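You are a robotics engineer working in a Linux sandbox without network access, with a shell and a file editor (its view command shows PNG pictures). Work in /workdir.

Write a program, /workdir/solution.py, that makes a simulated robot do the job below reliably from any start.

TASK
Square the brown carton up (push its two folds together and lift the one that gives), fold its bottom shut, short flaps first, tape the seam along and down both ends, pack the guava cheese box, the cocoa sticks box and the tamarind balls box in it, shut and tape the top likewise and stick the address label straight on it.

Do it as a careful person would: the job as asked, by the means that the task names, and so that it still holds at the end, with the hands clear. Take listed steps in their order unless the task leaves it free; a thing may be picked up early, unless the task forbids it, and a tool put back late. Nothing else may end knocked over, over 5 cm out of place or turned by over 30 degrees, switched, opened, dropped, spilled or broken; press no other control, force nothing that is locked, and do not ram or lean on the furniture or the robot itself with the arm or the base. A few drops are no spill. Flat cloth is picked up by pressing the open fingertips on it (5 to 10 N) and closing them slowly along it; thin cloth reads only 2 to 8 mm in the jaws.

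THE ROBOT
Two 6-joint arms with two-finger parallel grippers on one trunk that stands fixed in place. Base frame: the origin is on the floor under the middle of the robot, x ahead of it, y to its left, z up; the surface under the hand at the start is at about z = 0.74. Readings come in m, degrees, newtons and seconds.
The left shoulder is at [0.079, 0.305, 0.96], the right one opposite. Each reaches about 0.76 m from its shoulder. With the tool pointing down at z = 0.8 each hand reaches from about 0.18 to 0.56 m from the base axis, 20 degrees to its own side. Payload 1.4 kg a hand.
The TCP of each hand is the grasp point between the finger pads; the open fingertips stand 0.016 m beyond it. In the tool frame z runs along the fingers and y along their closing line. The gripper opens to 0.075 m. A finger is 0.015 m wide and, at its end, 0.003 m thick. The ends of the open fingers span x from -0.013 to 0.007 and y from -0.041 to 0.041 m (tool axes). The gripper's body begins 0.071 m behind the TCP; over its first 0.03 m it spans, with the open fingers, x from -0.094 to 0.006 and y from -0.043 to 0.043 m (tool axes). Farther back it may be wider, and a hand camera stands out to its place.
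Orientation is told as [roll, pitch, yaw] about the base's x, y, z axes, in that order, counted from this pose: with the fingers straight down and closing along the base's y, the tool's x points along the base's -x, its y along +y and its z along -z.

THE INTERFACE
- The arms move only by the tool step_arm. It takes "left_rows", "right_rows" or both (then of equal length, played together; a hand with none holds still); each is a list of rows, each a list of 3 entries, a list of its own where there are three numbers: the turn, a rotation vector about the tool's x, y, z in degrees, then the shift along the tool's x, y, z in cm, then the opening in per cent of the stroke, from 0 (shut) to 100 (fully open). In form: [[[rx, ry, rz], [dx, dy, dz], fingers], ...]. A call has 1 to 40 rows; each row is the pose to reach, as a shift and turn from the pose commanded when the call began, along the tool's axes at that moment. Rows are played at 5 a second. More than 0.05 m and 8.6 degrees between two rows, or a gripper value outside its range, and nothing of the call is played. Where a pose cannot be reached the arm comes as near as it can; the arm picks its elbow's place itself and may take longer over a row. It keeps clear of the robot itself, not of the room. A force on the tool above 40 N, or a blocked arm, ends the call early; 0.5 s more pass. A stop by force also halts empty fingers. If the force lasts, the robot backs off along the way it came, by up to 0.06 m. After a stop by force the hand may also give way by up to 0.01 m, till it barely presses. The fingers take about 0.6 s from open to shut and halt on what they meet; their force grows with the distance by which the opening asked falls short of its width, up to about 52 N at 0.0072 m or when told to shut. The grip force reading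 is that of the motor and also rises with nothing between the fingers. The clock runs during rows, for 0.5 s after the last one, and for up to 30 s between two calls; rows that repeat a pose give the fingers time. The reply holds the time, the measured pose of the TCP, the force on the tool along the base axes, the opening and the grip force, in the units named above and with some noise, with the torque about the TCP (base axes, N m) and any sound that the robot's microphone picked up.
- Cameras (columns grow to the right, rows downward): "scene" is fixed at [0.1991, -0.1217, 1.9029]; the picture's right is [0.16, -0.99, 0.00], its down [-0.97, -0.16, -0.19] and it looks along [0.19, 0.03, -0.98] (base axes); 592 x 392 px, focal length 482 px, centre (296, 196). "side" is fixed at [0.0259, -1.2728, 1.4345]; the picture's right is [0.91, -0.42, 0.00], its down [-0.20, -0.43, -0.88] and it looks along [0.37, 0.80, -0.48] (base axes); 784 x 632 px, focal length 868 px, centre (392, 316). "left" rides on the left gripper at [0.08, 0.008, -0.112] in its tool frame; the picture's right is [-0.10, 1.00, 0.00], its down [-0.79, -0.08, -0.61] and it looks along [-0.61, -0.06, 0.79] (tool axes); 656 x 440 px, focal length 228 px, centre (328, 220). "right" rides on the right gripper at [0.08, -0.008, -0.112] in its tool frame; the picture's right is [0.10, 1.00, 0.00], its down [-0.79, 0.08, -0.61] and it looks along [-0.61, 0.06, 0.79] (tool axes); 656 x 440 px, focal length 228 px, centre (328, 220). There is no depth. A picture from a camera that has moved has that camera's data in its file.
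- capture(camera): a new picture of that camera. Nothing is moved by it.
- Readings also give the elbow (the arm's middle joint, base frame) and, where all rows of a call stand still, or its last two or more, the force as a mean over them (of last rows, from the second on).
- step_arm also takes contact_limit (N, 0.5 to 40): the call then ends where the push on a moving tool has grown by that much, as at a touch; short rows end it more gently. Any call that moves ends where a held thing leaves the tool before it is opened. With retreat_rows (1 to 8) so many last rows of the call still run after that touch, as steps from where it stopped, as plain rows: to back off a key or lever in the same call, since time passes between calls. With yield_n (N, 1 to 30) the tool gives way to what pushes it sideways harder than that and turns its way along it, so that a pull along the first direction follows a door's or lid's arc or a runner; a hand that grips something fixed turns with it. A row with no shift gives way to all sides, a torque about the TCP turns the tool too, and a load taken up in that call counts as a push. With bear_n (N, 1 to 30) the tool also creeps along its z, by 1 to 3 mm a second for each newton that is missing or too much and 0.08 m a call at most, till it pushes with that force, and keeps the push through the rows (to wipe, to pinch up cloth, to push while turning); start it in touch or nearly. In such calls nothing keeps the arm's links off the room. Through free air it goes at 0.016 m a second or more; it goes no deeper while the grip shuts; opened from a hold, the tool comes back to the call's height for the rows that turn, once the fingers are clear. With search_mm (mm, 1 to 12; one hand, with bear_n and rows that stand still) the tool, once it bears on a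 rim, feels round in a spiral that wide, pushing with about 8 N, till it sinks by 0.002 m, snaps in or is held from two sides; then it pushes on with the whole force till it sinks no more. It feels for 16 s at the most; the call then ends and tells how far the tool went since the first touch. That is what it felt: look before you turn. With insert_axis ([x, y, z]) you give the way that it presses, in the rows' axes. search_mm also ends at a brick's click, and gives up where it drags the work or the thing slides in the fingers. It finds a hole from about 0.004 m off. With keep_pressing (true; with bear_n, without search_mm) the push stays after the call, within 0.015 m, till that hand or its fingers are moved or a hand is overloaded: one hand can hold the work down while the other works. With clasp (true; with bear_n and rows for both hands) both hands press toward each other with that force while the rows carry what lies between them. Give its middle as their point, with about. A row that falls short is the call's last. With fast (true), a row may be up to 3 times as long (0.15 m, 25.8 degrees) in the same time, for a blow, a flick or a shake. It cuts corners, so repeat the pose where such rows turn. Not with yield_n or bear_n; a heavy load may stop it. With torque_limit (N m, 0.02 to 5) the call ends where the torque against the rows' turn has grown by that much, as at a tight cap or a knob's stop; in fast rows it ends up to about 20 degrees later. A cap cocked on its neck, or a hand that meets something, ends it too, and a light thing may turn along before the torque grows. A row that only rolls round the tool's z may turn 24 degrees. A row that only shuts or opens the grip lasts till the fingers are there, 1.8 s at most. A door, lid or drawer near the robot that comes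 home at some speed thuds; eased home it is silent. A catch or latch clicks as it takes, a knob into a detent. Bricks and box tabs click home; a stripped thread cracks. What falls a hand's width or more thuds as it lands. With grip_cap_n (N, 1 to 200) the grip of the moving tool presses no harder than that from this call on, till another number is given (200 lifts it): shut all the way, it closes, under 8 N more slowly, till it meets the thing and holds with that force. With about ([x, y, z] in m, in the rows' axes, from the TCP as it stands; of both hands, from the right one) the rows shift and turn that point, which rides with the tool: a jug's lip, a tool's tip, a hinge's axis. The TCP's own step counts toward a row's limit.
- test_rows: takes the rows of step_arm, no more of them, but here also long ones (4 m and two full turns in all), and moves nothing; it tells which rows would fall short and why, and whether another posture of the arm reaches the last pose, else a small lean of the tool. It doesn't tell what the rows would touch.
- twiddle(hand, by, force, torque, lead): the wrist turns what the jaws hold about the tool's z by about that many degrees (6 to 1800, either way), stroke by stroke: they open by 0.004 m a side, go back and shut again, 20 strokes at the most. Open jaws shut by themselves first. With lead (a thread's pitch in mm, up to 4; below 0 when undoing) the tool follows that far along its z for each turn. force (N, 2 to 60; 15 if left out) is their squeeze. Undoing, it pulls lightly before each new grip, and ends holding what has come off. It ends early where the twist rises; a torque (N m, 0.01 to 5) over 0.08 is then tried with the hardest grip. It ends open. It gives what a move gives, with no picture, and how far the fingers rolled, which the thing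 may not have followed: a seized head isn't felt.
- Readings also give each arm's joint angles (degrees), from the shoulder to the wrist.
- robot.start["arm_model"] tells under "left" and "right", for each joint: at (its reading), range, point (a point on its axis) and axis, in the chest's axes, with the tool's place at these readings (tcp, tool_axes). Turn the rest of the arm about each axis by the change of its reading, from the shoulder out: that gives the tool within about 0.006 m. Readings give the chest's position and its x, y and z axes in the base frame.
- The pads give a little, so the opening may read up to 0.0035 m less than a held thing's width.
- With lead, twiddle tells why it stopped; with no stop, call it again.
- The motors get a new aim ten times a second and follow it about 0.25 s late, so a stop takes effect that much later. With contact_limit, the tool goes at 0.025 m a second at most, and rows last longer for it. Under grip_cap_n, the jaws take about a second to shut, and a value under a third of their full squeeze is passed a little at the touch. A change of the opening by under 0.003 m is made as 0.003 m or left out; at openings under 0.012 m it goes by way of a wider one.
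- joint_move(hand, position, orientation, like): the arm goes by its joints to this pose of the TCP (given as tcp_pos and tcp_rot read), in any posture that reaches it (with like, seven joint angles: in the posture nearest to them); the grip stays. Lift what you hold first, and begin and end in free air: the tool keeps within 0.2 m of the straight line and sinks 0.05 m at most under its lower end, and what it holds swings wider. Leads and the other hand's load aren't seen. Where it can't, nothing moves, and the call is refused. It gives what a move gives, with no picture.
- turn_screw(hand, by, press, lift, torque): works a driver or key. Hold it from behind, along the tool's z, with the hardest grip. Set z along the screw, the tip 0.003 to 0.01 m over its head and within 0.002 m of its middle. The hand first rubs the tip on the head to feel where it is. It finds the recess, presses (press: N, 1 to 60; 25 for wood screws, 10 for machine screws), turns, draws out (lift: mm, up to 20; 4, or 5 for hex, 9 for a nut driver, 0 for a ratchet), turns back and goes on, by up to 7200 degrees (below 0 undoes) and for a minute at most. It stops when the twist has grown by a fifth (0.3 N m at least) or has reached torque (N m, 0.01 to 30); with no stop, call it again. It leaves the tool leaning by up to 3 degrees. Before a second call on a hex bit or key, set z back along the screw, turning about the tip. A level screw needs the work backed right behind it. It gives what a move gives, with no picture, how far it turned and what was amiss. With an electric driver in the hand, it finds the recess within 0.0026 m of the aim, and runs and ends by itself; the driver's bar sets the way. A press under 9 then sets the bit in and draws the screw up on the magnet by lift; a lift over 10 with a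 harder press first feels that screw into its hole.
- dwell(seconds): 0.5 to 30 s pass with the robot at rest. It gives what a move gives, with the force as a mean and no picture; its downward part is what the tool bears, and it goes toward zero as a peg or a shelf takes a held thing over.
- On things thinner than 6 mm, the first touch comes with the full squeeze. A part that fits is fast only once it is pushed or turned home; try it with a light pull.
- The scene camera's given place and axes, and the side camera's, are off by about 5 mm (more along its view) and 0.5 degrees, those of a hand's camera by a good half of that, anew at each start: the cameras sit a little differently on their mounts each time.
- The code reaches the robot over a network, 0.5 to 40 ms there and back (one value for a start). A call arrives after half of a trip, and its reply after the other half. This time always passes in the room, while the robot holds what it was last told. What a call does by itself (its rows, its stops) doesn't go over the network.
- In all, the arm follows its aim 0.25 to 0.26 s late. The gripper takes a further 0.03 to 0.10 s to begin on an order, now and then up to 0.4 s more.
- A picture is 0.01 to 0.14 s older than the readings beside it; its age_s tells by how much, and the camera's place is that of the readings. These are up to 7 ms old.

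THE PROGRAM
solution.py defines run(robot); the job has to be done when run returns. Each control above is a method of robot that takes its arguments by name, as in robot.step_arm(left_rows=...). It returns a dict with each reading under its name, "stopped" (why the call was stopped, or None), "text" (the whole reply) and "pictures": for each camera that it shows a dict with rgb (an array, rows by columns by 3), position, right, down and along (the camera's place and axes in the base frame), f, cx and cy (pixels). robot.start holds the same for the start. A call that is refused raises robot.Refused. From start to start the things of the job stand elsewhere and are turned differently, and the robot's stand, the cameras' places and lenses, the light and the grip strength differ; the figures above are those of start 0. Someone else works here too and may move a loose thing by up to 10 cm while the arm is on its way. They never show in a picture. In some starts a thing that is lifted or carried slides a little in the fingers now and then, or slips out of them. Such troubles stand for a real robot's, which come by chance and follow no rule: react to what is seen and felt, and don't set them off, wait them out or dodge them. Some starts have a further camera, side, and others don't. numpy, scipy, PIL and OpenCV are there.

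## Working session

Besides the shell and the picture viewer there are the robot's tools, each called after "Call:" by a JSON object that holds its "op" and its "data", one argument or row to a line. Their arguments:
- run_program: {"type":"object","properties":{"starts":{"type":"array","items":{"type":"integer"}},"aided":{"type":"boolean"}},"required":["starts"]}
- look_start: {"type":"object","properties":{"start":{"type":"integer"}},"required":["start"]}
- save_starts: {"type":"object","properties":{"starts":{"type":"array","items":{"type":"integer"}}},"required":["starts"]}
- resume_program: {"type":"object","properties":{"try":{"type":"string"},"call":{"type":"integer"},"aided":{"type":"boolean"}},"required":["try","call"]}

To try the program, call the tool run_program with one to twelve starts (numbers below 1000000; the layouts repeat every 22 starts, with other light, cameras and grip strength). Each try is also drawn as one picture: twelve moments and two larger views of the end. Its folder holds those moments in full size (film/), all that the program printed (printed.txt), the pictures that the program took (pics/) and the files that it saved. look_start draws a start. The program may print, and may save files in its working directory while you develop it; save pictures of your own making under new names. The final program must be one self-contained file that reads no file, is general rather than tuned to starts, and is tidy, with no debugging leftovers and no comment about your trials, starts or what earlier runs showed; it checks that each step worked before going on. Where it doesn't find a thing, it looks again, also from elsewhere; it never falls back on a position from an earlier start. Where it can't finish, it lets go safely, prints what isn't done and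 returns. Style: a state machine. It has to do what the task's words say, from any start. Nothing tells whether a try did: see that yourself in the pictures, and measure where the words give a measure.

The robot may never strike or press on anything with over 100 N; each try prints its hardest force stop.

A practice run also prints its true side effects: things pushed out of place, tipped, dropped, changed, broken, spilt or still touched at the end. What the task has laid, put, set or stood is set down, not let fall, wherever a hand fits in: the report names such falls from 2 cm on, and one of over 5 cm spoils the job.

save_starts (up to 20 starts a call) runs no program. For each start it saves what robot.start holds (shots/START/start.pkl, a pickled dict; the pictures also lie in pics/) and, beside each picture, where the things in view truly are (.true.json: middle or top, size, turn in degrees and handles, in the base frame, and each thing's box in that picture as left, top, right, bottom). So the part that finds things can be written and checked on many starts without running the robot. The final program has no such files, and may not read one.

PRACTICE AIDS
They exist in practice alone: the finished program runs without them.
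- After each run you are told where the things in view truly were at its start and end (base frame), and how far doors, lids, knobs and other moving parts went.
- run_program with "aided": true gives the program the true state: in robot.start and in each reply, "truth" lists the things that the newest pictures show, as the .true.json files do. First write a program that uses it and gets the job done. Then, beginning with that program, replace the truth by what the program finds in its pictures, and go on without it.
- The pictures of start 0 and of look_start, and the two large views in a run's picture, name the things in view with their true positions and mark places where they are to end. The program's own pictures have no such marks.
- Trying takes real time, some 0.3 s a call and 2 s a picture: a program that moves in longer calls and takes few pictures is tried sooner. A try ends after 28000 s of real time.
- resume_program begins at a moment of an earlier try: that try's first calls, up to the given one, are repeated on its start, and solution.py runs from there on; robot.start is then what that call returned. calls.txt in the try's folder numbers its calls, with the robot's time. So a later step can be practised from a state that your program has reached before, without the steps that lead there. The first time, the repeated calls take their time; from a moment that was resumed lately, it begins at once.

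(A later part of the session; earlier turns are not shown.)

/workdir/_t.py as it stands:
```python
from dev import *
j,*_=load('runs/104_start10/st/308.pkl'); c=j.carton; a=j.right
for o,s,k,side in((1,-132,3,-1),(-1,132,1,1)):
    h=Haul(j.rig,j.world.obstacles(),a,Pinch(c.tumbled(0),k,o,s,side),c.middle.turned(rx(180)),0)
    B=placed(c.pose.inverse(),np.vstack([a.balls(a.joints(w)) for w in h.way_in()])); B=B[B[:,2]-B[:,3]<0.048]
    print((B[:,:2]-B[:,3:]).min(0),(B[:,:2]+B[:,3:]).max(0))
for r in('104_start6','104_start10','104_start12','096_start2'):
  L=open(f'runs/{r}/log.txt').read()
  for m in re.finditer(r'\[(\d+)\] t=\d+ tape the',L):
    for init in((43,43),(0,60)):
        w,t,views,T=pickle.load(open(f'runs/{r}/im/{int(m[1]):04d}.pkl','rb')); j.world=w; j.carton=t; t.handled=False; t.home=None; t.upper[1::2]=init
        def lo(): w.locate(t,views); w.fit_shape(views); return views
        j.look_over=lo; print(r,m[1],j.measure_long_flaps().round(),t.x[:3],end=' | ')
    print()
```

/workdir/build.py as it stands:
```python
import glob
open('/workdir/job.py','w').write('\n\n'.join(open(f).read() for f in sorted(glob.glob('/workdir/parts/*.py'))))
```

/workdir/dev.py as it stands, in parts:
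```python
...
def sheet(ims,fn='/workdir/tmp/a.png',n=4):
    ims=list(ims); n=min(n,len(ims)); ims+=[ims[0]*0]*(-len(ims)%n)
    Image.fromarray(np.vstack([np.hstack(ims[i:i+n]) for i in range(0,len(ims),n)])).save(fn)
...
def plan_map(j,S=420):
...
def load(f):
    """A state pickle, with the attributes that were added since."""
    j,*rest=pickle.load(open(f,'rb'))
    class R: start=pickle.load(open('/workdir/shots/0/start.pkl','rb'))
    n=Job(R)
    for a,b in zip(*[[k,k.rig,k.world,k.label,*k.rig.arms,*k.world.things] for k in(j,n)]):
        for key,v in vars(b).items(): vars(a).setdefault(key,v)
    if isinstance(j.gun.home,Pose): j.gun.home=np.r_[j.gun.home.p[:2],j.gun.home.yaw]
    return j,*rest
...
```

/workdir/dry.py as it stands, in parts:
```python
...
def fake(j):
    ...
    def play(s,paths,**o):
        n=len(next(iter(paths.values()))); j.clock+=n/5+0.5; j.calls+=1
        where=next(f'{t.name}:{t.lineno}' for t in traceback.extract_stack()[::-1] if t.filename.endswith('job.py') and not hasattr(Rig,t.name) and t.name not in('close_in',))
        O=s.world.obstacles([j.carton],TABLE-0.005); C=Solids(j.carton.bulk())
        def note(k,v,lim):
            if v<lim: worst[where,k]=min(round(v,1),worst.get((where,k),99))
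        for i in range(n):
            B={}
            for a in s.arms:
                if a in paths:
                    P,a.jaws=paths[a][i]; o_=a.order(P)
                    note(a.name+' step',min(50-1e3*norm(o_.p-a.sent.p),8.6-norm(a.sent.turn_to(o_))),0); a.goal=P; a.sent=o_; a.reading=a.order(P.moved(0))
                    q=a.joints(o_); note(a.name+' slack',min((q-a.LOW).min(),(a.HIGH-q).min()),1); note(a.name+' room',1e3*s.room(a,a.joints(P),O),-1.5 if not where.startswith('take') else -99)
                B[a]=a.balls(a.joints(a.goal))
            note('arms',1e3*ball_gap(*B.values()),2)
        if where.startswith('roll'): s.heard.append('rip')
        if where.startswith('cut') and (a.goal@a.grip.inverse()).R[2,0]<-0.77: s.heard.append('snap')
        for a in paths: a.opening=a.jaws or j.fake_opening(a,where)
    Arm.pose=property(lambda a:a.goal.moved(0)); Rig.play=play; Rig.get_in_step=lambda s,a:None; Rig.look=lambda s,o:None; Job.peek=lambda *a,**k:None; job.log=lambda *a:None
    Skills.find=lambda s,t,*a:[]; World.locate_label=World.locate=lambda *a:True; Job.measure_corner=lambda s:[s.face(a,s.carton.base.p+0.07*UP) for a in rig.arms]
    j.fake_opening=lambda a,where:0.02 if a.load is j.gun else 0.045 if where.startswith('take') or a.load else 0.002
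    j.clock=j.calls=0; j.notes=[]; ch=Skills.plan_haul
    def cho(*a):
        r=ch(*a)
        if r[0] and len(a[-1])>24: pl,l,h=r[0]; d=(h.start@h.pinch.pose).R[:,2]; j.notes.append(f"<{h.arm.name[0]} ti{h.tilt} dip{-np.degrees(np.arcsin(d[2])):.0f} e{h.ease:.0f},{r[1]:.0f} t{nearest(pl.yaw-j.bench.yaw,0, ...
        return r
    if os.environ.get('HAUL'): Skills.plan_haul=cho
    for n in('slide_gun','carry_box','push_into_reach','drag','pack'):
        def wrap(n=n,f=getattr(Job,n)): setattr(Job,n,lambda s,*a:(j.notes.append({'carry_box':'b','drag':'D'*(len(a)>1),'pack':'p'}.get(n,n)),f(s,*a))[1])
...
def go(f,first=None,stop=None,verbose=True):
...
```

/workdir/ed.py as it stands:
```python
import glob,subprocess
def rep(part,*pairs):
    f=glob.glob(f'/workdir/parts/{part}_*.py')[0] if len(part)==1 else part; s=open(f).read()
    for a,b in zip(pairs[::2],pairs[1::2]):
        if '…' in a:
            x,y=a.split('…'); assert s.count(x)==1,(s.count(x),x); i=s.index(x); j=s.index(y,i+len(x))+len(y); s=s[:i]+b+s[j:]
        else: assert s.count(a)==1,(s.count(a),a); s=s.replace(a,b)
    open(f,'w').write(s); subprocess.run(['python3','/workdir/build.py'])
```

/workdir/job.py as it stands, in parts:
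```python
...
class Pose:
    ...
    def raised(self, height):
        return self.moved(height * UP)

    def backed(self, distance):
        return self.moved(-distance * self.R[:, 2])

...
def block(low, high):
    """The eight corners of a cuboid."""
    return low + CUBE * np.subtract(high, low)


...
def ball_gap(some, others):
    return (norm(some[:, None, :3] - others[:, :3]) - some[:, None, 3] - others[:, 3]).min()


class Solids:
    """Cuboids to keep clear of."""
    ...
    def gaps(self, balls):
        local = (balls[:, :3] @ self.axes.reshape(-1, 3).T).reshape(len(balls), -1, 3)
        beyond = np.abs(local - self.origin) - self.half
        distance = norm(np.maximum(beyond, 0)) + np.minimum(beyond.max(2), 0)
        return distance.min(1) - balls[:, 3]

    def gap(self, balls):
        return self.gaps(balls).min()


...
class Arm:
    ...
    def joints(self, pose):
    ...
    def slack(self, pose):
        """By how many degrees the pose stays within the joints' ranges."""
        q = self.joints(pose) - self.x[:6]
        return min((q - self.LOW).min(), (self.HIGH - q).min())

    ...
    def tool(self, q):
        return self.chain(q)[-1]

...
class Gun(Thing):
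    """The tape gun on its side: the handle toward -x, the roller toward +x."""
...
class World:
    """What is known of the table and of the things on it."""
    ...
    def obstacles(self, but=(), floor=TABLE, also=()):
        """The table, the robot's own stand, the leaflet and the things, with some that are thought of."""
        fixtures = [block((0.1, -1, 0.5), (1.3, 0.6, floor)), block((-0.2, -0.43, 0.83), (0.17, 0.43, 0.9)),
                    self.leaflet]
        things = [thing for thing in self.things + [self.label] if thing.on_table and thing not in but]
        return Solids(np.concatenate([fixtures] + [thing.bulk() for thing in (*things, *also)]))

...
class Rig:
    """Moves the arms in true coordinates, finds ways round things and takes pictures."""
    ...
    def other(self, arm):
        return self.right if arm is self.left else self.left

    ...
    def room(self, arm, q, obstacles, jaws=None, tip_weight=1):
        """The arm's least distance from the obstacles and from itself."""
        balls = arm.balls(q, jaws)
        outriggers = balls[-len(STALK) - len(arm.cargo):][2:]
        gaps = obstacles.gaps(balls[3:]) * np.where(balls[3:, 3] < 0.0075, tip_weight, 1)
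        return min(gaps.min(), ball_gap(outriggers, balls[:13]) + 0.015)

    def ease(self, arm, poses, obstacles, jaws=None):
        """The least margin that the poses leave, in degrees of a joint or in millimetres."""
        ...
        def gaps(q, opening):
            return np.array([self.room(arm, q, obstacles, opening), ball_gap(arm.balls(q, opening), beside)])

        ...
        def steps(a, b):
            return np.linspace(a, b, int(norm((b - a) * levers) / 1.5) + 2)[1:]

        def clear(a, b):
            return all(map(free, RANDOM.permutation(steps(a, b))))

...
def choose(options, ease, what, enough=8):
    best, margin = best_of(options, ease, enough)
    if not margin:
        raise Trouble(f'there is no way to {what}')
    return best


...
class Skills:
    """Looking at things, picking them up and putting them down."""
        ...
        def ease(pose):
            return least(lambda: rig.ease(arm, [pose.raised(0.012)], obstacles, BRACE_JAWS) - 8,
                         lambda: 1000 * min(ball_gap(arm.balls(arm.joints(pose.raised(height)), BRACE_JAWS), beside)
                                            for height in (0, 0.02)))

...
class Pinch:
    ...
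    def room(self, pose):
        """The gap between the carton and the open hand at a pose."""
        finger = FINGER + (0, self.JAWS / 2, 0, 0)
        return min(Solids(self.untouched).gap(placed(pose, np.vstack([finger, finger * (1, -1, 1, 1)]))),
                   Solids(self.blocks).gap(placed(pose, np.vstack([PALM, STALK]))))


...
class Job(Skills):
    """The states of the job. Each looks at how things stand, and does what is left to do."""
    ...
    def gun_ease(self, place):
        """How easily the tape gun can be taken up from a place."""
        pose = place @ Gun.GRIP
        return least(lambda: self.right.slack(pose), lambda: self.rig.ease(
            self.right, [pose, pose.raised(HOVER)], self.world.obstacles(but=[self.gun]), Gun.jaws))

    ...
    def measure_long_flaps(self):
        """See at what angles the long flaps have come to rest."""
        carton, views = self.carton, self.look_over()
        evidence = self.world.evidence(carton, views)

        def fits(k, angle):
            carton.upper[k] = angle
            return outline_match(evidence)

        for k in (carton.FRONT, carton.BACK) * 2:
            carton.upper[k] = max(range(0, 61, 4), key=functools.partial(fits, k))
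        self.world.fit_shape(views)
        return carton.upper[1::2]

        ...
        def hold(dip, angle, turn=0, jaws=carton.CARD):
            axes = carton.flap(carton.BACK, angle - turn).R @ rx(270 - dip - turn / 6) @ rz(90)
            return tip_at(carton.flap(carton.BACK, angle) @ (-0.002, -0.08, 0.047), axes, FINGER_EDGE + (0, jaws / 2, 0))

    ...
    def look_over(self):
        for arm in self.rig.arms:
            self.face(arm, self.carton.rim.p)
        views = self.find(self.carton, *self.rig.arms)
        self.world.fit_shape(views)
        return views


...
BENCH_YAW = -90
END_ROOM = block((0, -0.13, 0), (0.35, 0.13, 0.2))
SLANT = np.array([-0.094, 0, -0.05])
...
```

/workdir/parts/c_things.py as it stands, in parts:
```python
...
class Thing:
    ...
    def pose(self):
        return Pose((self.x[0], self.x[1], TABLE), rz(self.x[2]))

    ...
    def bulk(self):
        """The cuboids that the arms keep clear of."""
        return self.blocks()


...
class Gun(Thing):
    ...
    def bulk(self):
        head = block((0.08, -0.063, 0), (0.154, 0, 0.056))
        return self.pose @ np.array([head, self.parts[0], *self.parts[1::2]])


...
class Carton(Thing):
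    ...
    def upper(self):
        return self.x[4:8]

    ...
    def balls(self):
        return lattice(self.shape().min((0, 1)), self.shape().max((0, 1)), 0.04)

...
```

```bash
cd /workdir && python3 - <<'E'
from ed import rep
rep('h',"block((0, -0.13, 0), (0.35, 0.13, 0.2))","block((0, -0.15, 0), (0.33, 0.15, 0.2))")
rep('./dry.py',"    j.fake_opening=","    Skills.take_stock=Rig.call=lambda *a,**k:None; World.shows_packed=lambda *a:True; Job.measure_long_flaps=lambda s:(s.look_over(),s.carton.upper[1::2])[1]\n    Skills.find=lambda s,t,*a:setattr(t,'handled',False) or []\n    j.fake_opening=")
rep('./_t.py',"j.world=w; j.carton=t;","j.world=w\n        if t is not w.carton: continue\n        j.carton=t;")
E
python3 _t.py | tail -n +3; (W=330 ./D > tmp/dry.txt 2>&1 &) ; sleep 500; cat tmp/dry.txt
```

```text
104_start6 256 [55. 41.] [  0.419  -0.118 -87.229] | 104_start6 256 [52. 41.] [  0.419  -0.115 -87.644] | 

104_start6 573 [52. 43.] [  0.423  -0.103 -89.13 ] | 104_start6 573 [52. 60.] [  0.423  -0.103 -89.106] | 
104_start10 220 [51. 43.] [  0.422  -0.125 -86.07 ] | 104_start10 220 [49. 43.] [  0.422  -0.126 -85.92 ] | 
104_start12 321 [52. 41.] [  0.425  -0.117 -86.023] | 104_start12 321 [55. 41.] [  0.426  -0.123 -86.088] | 
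096_start2 333 [51. 60.] [  0.429  -0.109 -87.528] | 096_start2 333 [50. 60.] [  0.429  -0.109 -87.544] | 
096_start2 604 [50. 46.] [  0.424  -0.103 -88.982] | 096_start2 604 [50. 45.] [  0.424  -0.103 -88.985] | 
```

```bash
cd /workdir && for i in $(seq 56); do [ -s tmp/dry.txt ] && break; sleep 10; done; cat tmp/dry.txt
```

```text
00 0.41,-0.13,-90 0.39,-0.21,-109 809s b b b b b   lay out the work: cpu 91 sim 0   TROUBLE put the tape gun back: NoneType object is not subscriptable []
01 0.43,-0.11,-90 0.43,-0.11,-97 816s b b slide_gun 6cm,0 b b   TROUBLE put the tape gun back: NoneType object is not subscriptable []   (fold_long_flaps:2024, left room) -6.2   (fold_long_flaps:2025, left room) -6.2
02 0.43,-0.11,-90 0.43,-0.11,-93 313s b slide_gun 8cm,5 slide_gun 0cm,0 slide_gun 0cm,0 slide_gun 0cm,0 slide_gun 0cm,0 slide_gun 0cm,0   TROUBLE tape the bottom: endless []
03 0.43,-0.11,-90 0.43,-0.11,-93 817s b b slide_gun 8cm,30 b b   TROUBLE put the tape gun back: NoneType object is not subscriptable []
04 0.43,-0.11,-90 0.43,-0.13,-101 830s b slide_gun 4cm,20 b b   TROUBLE put the tape gun back: NoneType object is not subscriptable []   (fold_long_flaps:2024, left room) -8.4   (fold_long_flaps:2025, left room) -8.4
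05 0.43,-0.11,-90 0.43,-0.13,-97 803s b b slide_gun 4cm,40 b b   TROUBLE put the tape gun back: NoneType object is not subscriptable []
06 0.43,-0.11,-90 0.43,-0.13,-101 806s b b slide_gun 4cm,40 b b   TROUBLE put the tape gun back: NoneType object is not subscriptable []
07 0.43,-0.11,-90 0.42,-0.17,-105 808s b b b b   TROUBLE put the tape gun back: NoneType object is not subscriptable []   (put_down:1336, left room) -3.5   (put_down:1337, left room) -3.5   (release:1332, left room) -6.2   (fold_long_flaps:2024, left room) -6.2   (fold_long_flaps:2025, left room) -6.2
08 0.43,-0.11,-90 0.43,-0.11,-93 850s slide_gun 14cm,25 b b b   TROUBLE put the tape gun back: NoneType object is not subscriptable []
09 0.43,-0.11,-90 0.43,-0.11,-93 790s b b slide_gun 14cm,20 b   TROUBLE put the tape gun back: NoneType object is not subscriptable []
10 0.43,-0.11,-90 0.43,-0.11,-93 799s b slide_gun 12cm,10 b b b   TROUBLE put the tape gun back: NoneType object is not subscriptable []
11 0.39,-0.13,-90 0.39,-0.21,-109 812s b b b slide_gun 8cm,15 b b   lay out the work: cpu 62 sim 0   TROUBLE put the tape gun back: NoneType object is not subscriptable []   (roll:1526, right room) -8.9   (roll:1528, right room) -8.9   (tape:2061, right room) -8.9   (cut:1542, right room) -8.3
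12 0.43,-0.11,-90 0.43,-0.11,-93 871s b b b slide_gun 6cm,35 b b   TROUBLE put the tape gun back: NoneType object is not subscriptable []
13 0.43,-0.11,-90 0.43,-0.11,-93 808s b b slide_gun 4cm,5 b b b   TROUBLE put the tape gun back: NoneType object is not subscriptable []   (approach:1265, arms) -1.1
14 0.43,-0.18,-90 0.38,-0.23,-109 815s b b slide_gun 3cm,0 b   lay out the work: cpu 49 sim 0   TROUBLE put the tape gun back: NoneType object is not subscriptable []   (face:1232, arms) -3.9   (park:1195, arms) -3.9
15 0.43,-0.11,-90 0.42,-0.15,-105 834s b b b slide_gun 6cm,25 b b   TROUBLE put the tape gun back: NoneType object is not subscriptable []
16 0.43,-0.11,-90 0.43,-0.13,-101 797s b b slide_gun 2cm,15 b   TROUBLE put the tape gun back: NoneType object is not subscriptable []   (fold_long_flaps:2024, left room) -8.4   (fold_long_flaps:2025, left room) -8.4
17 0.43,-0.11,-90 0.43,-0.11,-93 766s slide_gun 2cm,15 b b b   TROUBLE put the tape gun back: NoneType object is not subscriptable []
18 0.40,-0.11,-90 0.39,-0.21,-109 800s b b b slide_gun 2cm,20 b   lay out the work: cpu 116 sim 0   TROUBLE put the tape gun back: NoneType object is not subscriptable []   (roll:1526, right room) -2.9   (roll:1528, right room) -2.9   (tape:2061, right room) -4.1   (cut:1542, right room) -4.1
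19 0.43,-0.11,-90 0.43,-0.15,-97 28s b b   TROUBLE make room: the left arm finds no free way [(make_room, 1684), (keep_clear, 1694), (set_aside, 2092), (<lambda>, 36), (carry_box, 1365), (put_down, 1336), (travel, 1055)]
20 0.43,-0.11,-90 0.43,-0.13,-97 852s b b slide_gun 0cm,25 b b   TROUBLE put the tape gun back: NoneType object is not subscriptable []
21 0.43,-0.11,-90 0.42,-0.14,-101 823s b b slide_gun 2cm,5 b b   TROUBLE put the tape gun back: NoneType object is not subscriptable []   (fold_long_flaps:2024, left room) -8.4   (fold_long_flaps:2025, left room) -8.4
```

```bash
cd /workdir && python3 - <<'E'
from ed import rep
rep('h',"max(range(0, 61, 4), key=","max(range(0, 49, 4), key=")
rep('./dev.py',"    if isinstance(j.gun.home,Pose)","    if j.gun.home is None: j.gun.home=j.gun.pose\n    if isinstance(j.gun.home,Pose)")
rep('./dry.py',"note(a.name+' room',1e3*s.room(a,a.joints(P),O),-1.5 if not where.startswith('take') else -99)","""r=1e3*s.room(a,a.joints(P),O)
                    if r<-1.5 and not where.startswith('take'): b=a.balls(a.joints(P)); k=O.gaps(b[3:]).argmin()+3; note(f'{a.name[0]} ball{k} '+min([(Solids(t.bulk()).gap(b[k:k+1]),t.name[:5]) for t in s.world.things[1:]+[s.world.label] if t.on_table]+[(0.001,f'x{b[k,0]:.1f}')])[1],r,0)""")
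E
LAY="01 04 07 11 18 16" W=400 ./D | cut -c1-3,42-; cat > _t.py <<'E'
from dev import *
import dry
j=dry.go('syn/19.pkl','lay out the work',None,False); a=j.left; ob=j.world.obstacles(); ims=[plan_map(j)]
print(a.load.name,a.goal.p,a.joints(a.goal).round(),j.rig.room(a,a.joints(a.goal),ob),ob.gaps(a.balls(a.joints(a.goal))).argsort()[:6])
E
python3 _t.py | tail -1; cat > _t2.py <<'E'
from dev import *
import dry
j=dry.go('syn/02.pkl','lay out the work','square the carton up',False); a=j.right; ob=j.world.obstacles([j.gun]); P=j.gun.pose@Gun.GRIP
print(j.gun.x,j.gun.home,j.gun_ease(j.gun.pose),[(a.slack(p),ob.gaps(a.balls(a.joints(p),.05))[3:].min(),3+ob.gaps(a.balls(a.joints(p),.05))[3:].argmin()) for p in(P,P.raised(.07))]); sheet([plan_map(j)])
E
python3 _t2.py | tail -1
```

```text
01  slide_gun 6cm,0 b b slide_gun 6cm,0 ((0,18),30,90)   (fold_long_flaps:2024, l ball59 label) -6.2   (fold_long_flaps:2025, l ball59 label) -6.2
04 slide_gun 4cm,20 b b slide_gun 4cm,-20 ((0,18),10,90)   (fold_long_flaps:2024, l ball59 addre) -8.4   (fold_long_flaps:2025, l ball59 addre) -8.4
07 b b b ((0.1,18),0,90) D ((0,18),0,90)   (put_down:1336, l ball19 addre) -3.5   (put_down:1337, l ball19 addre) -3.5   (release:1332, l ball19 addre) -1.8   (release:1332, l ball53 addre) -6.2   (fold_long_flaps:2024, l ball59 label) -6.2   (fold_long_flaps:2025, l ball59 label) -6.2
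11 b b slide_gun 8cm,15 b b slide_gun 8cm,-15 ((0,18),-20,-90)   lay out the work: cpu 58 sim 0   (roll:1526, r ball12 x0.2) -8.9   (roll:1528, r ball12 x0.2) -8.9   (tape:2061, r ball12 x0.2) -8.9   (cut:1542, r ball12 x0.2) -8.3
16 b slide_gun 2cm,15 b slide_gun 2cm,-15 ((0,18),10,90)   (fold_long_flaps:2024, l ball59 addre) -8.4   (fold_long_flaps:2025, l ball59 addre) -8.4
18 b b slide_gun 2cm,20 b slide_gun 2cm,-20 ((0.05,18),-20,-90) D ((0,18),-20,-90)   lay out the work: cpu 122 sim 0   (roll:1526, r ball11 x0.2) -2.9   (roll:1528, r ball11 x0.2) -2.9   (tape:2061, r ball11 x0.2) -4.1   (cut:1542, r ball11 x0.2) -4.1
guava cheese box [0.36  0.143 0.797] [-27.  14. 139.  -3.  -9.  35.] 0.025268143119168196 [ 0 67 62 61 60 63]
[ 0.45 -0.55  0.  ] [ 0.45 -0.55  0.  ] -20.902981549430393 [(np.float64(-20.902981549430393), np.float64(0.00800000000000001), np.int64(32)), (np.float64(-20.902981549430393), np.float64(0.07799999999999996), np.int64(32))]
```

```bash
cd /workdir && python3 - <<'E'
from ed import rep
rep('g',"rig.ease(arm, [pose, pose.raised(HOVER)], obstacles, jaws)","rig.ease(arm, column(pose), obstacles, jaws)",
"""[(pose @ grip).raised(height) for pose in (place, gun.pose)
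                                  for height in (0, HOVER)], obstacles""","column(place @ grip) + column(gun.pose @ grip), obstacles",
"def by_distance(",'''def column(pose):
    """The poses on a hand's way straight down to this one."""
    return [pose.raised(share * HOVER) for share in (0, 1, 0.33, 0.67)]


def by_distance(''')
rep('h',"[hold(dip, angle, angle, FLAP_JAWS) for angle in (75, 60, 45)]","[hold(dip + (92 - angle) / 6, angle, angle, FLAP_JAWS) for angle in (75, 60, 45)]",
"self.right, [pose, pose.raised(HOVER)], self.world","self.right, column(pose), self.world",
"self.right, [place @ grip, (place @ grip).raised(HOVER)], obstacles","self.right, column(place @ grip), obstacles",
"(self.gun_ease(place) < 9,","(-(min(self.gun_ease(place), 9) // 3),")
E
LAY="02 04 07 19" W=400 ./D | cut -c1-3,42-; echo '{"fails":4}' > cfg.json
```

```text
02 lide_gun 13cm,15 slide_gun 0cm,0 slide_gun 0cm,0 slide_gun 0cm,0 slide_gun 0cm,0 slide_gun 0cm,0   TROUBLE tape the bottom: endless []
04 slide_gun 4cm,20 b b slide_gun 4cm,-20 ((0,18),10,90)   (fold_long_flaps:2028, l ball59 addre) -8.4   (fold_long_flaps:2029, l ball59 addre) -8.4
07 b b b ((0.1,18),0,90) D ((0,18),0,90)   (fold_long_flaps:2028, l ball59 label) -6.2   (fold_long_flaps:2029, l ball59 label) -6.2
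19   TROUBLE make room: the left arm finds no free way [(make_room, 1688), (keep_clear, 1698), (set_aside, 2096), (<lambda>, 37), (carry_box, 1365), (put_down, 1336), (travel, 1055)]
```

```bash
cd /workdir && sed -n '2028,2029p' job.py | cut -c1-110; cat > _t.py <<'E'
from dev import *
import dry
R=Rig.route
def route(s,a,g,jw):
    try: return R(s,a,g,jw)
    except Trouble:
        ob=s.world.obstacles(); G=ob.gaps(a.balls(g)); o=s.other(a); print('\n@',g.round(),a.tool(g).p,s.room(a,g,ob),G.argsort()[:4],np.sort(G)[:4],ball_gap(a.balls(g),o.balls(o.joints(o.goal)))); raise
Rig.route=route
j=dry.go('syn/19.pkl','lay out the work',None,False); ims=[plan_map(j,300)]
j=dry.go('syn/02.pkl','lay out the work',None,False); print('@',j.gun.x,j.gun_ease(j.gun.pose)); sheet(ims+[plan_map(j,300)])
E
python3 _t.py | grep @
```

```text
        rig.move(left, bearing(52, 4, FLAP_JAWS / 2, pull=1.5), bearing(58, 18, FLAP_JAWS, pull=2.5), speed=0.
        rig.move(left, *[bearing(angle, turn, FLAP_JAWS, pull=pull)
@ [-36.  17. 133.   5.  17. -32.] [0.35  0.12  0.797] 0.01992359658381579 [ 0 67 63 59] [0.015 0.02  0.02  0.022] 0.3977297308194106
@ [ 0.37 -0.45 15.  ] -8.123966815486483
```

View /workdir/tmp/a.png

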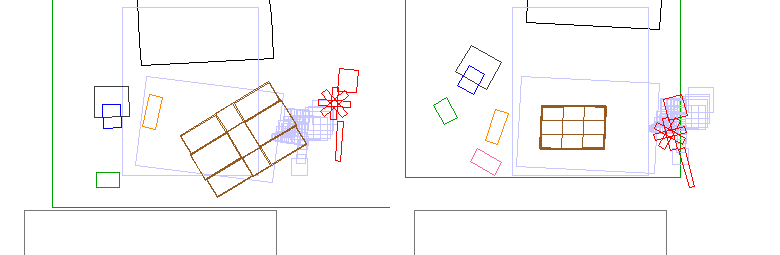

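```bash
cd /workdir && python3 - <<'E'
from ed import rep
rep('f',"np.minimum(wanted, 0.025))","np.minimum(wanted, clearance))",
"""        if clear(start, goal):
            return steps(start, goal)
        for count in (200, 300, 400):
""","""        for count, clearance in ((200, 0.025), (300, 0.018), (400, 0.01)):
            if clear(start, goal):
                return steps(start, goal)
""")
rep('h',"""        dip = choose(range(8, 39, 5)…'take the far flap', 5)
""","""        def ease(dip):
            turns = ((first, 0), (20, 0), (40, 0), (60, 0), (58, 18), (64, 32), (78, 62), (90, 90))
            return rig.ease(left, [hold(dip, first).backed(0.055)] + [hold(dip, *turn) for turn in turns], obstacles, FLAP_JAWS)

        dip = choose(range(8, 39, 3), ease, 'take the far flap', 2)
""")
E
cp runs/096_start2/st/$(grep -m1 "lay out" runs/096_start2/log.txt | sed -E 's/\[([0-9]+)\].*/\1/').pkl syn/02.pkl; LAY="02 04 07 19" W=400 ./D | cut -c1-3,42-; echo '{"fails":4}' > cfg.json
```

```text
02 lide_gun 2cm,40 b b slide_gun 2cm,-40 ((0,18),0,-90)
04 slide_gun 4cm,20 b b slide_gun 4cm,-20 ((0,18),10,90)   (fold_long_flaps:2030, l ball59 addre) -6.3   (fold_long_flaps:2031, l ball59 addre) -6.3
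07 b b b ((0.1,18),0,90) D ((0,18),0,90)   (fold_long_flaps:2030, l ball59 label) -4.0   (fold_long_flaps:2031, l ball59 label) -4.0
19  b push_into_reach slide_gun 0cm,30 b slide_gun 0cm,-30 ((0,18),10,90)   (fold_long_flaps:2030, l ball59 addre) -6.3   (fold_long_flaps:2031, l ball59 addre) -6.3
```

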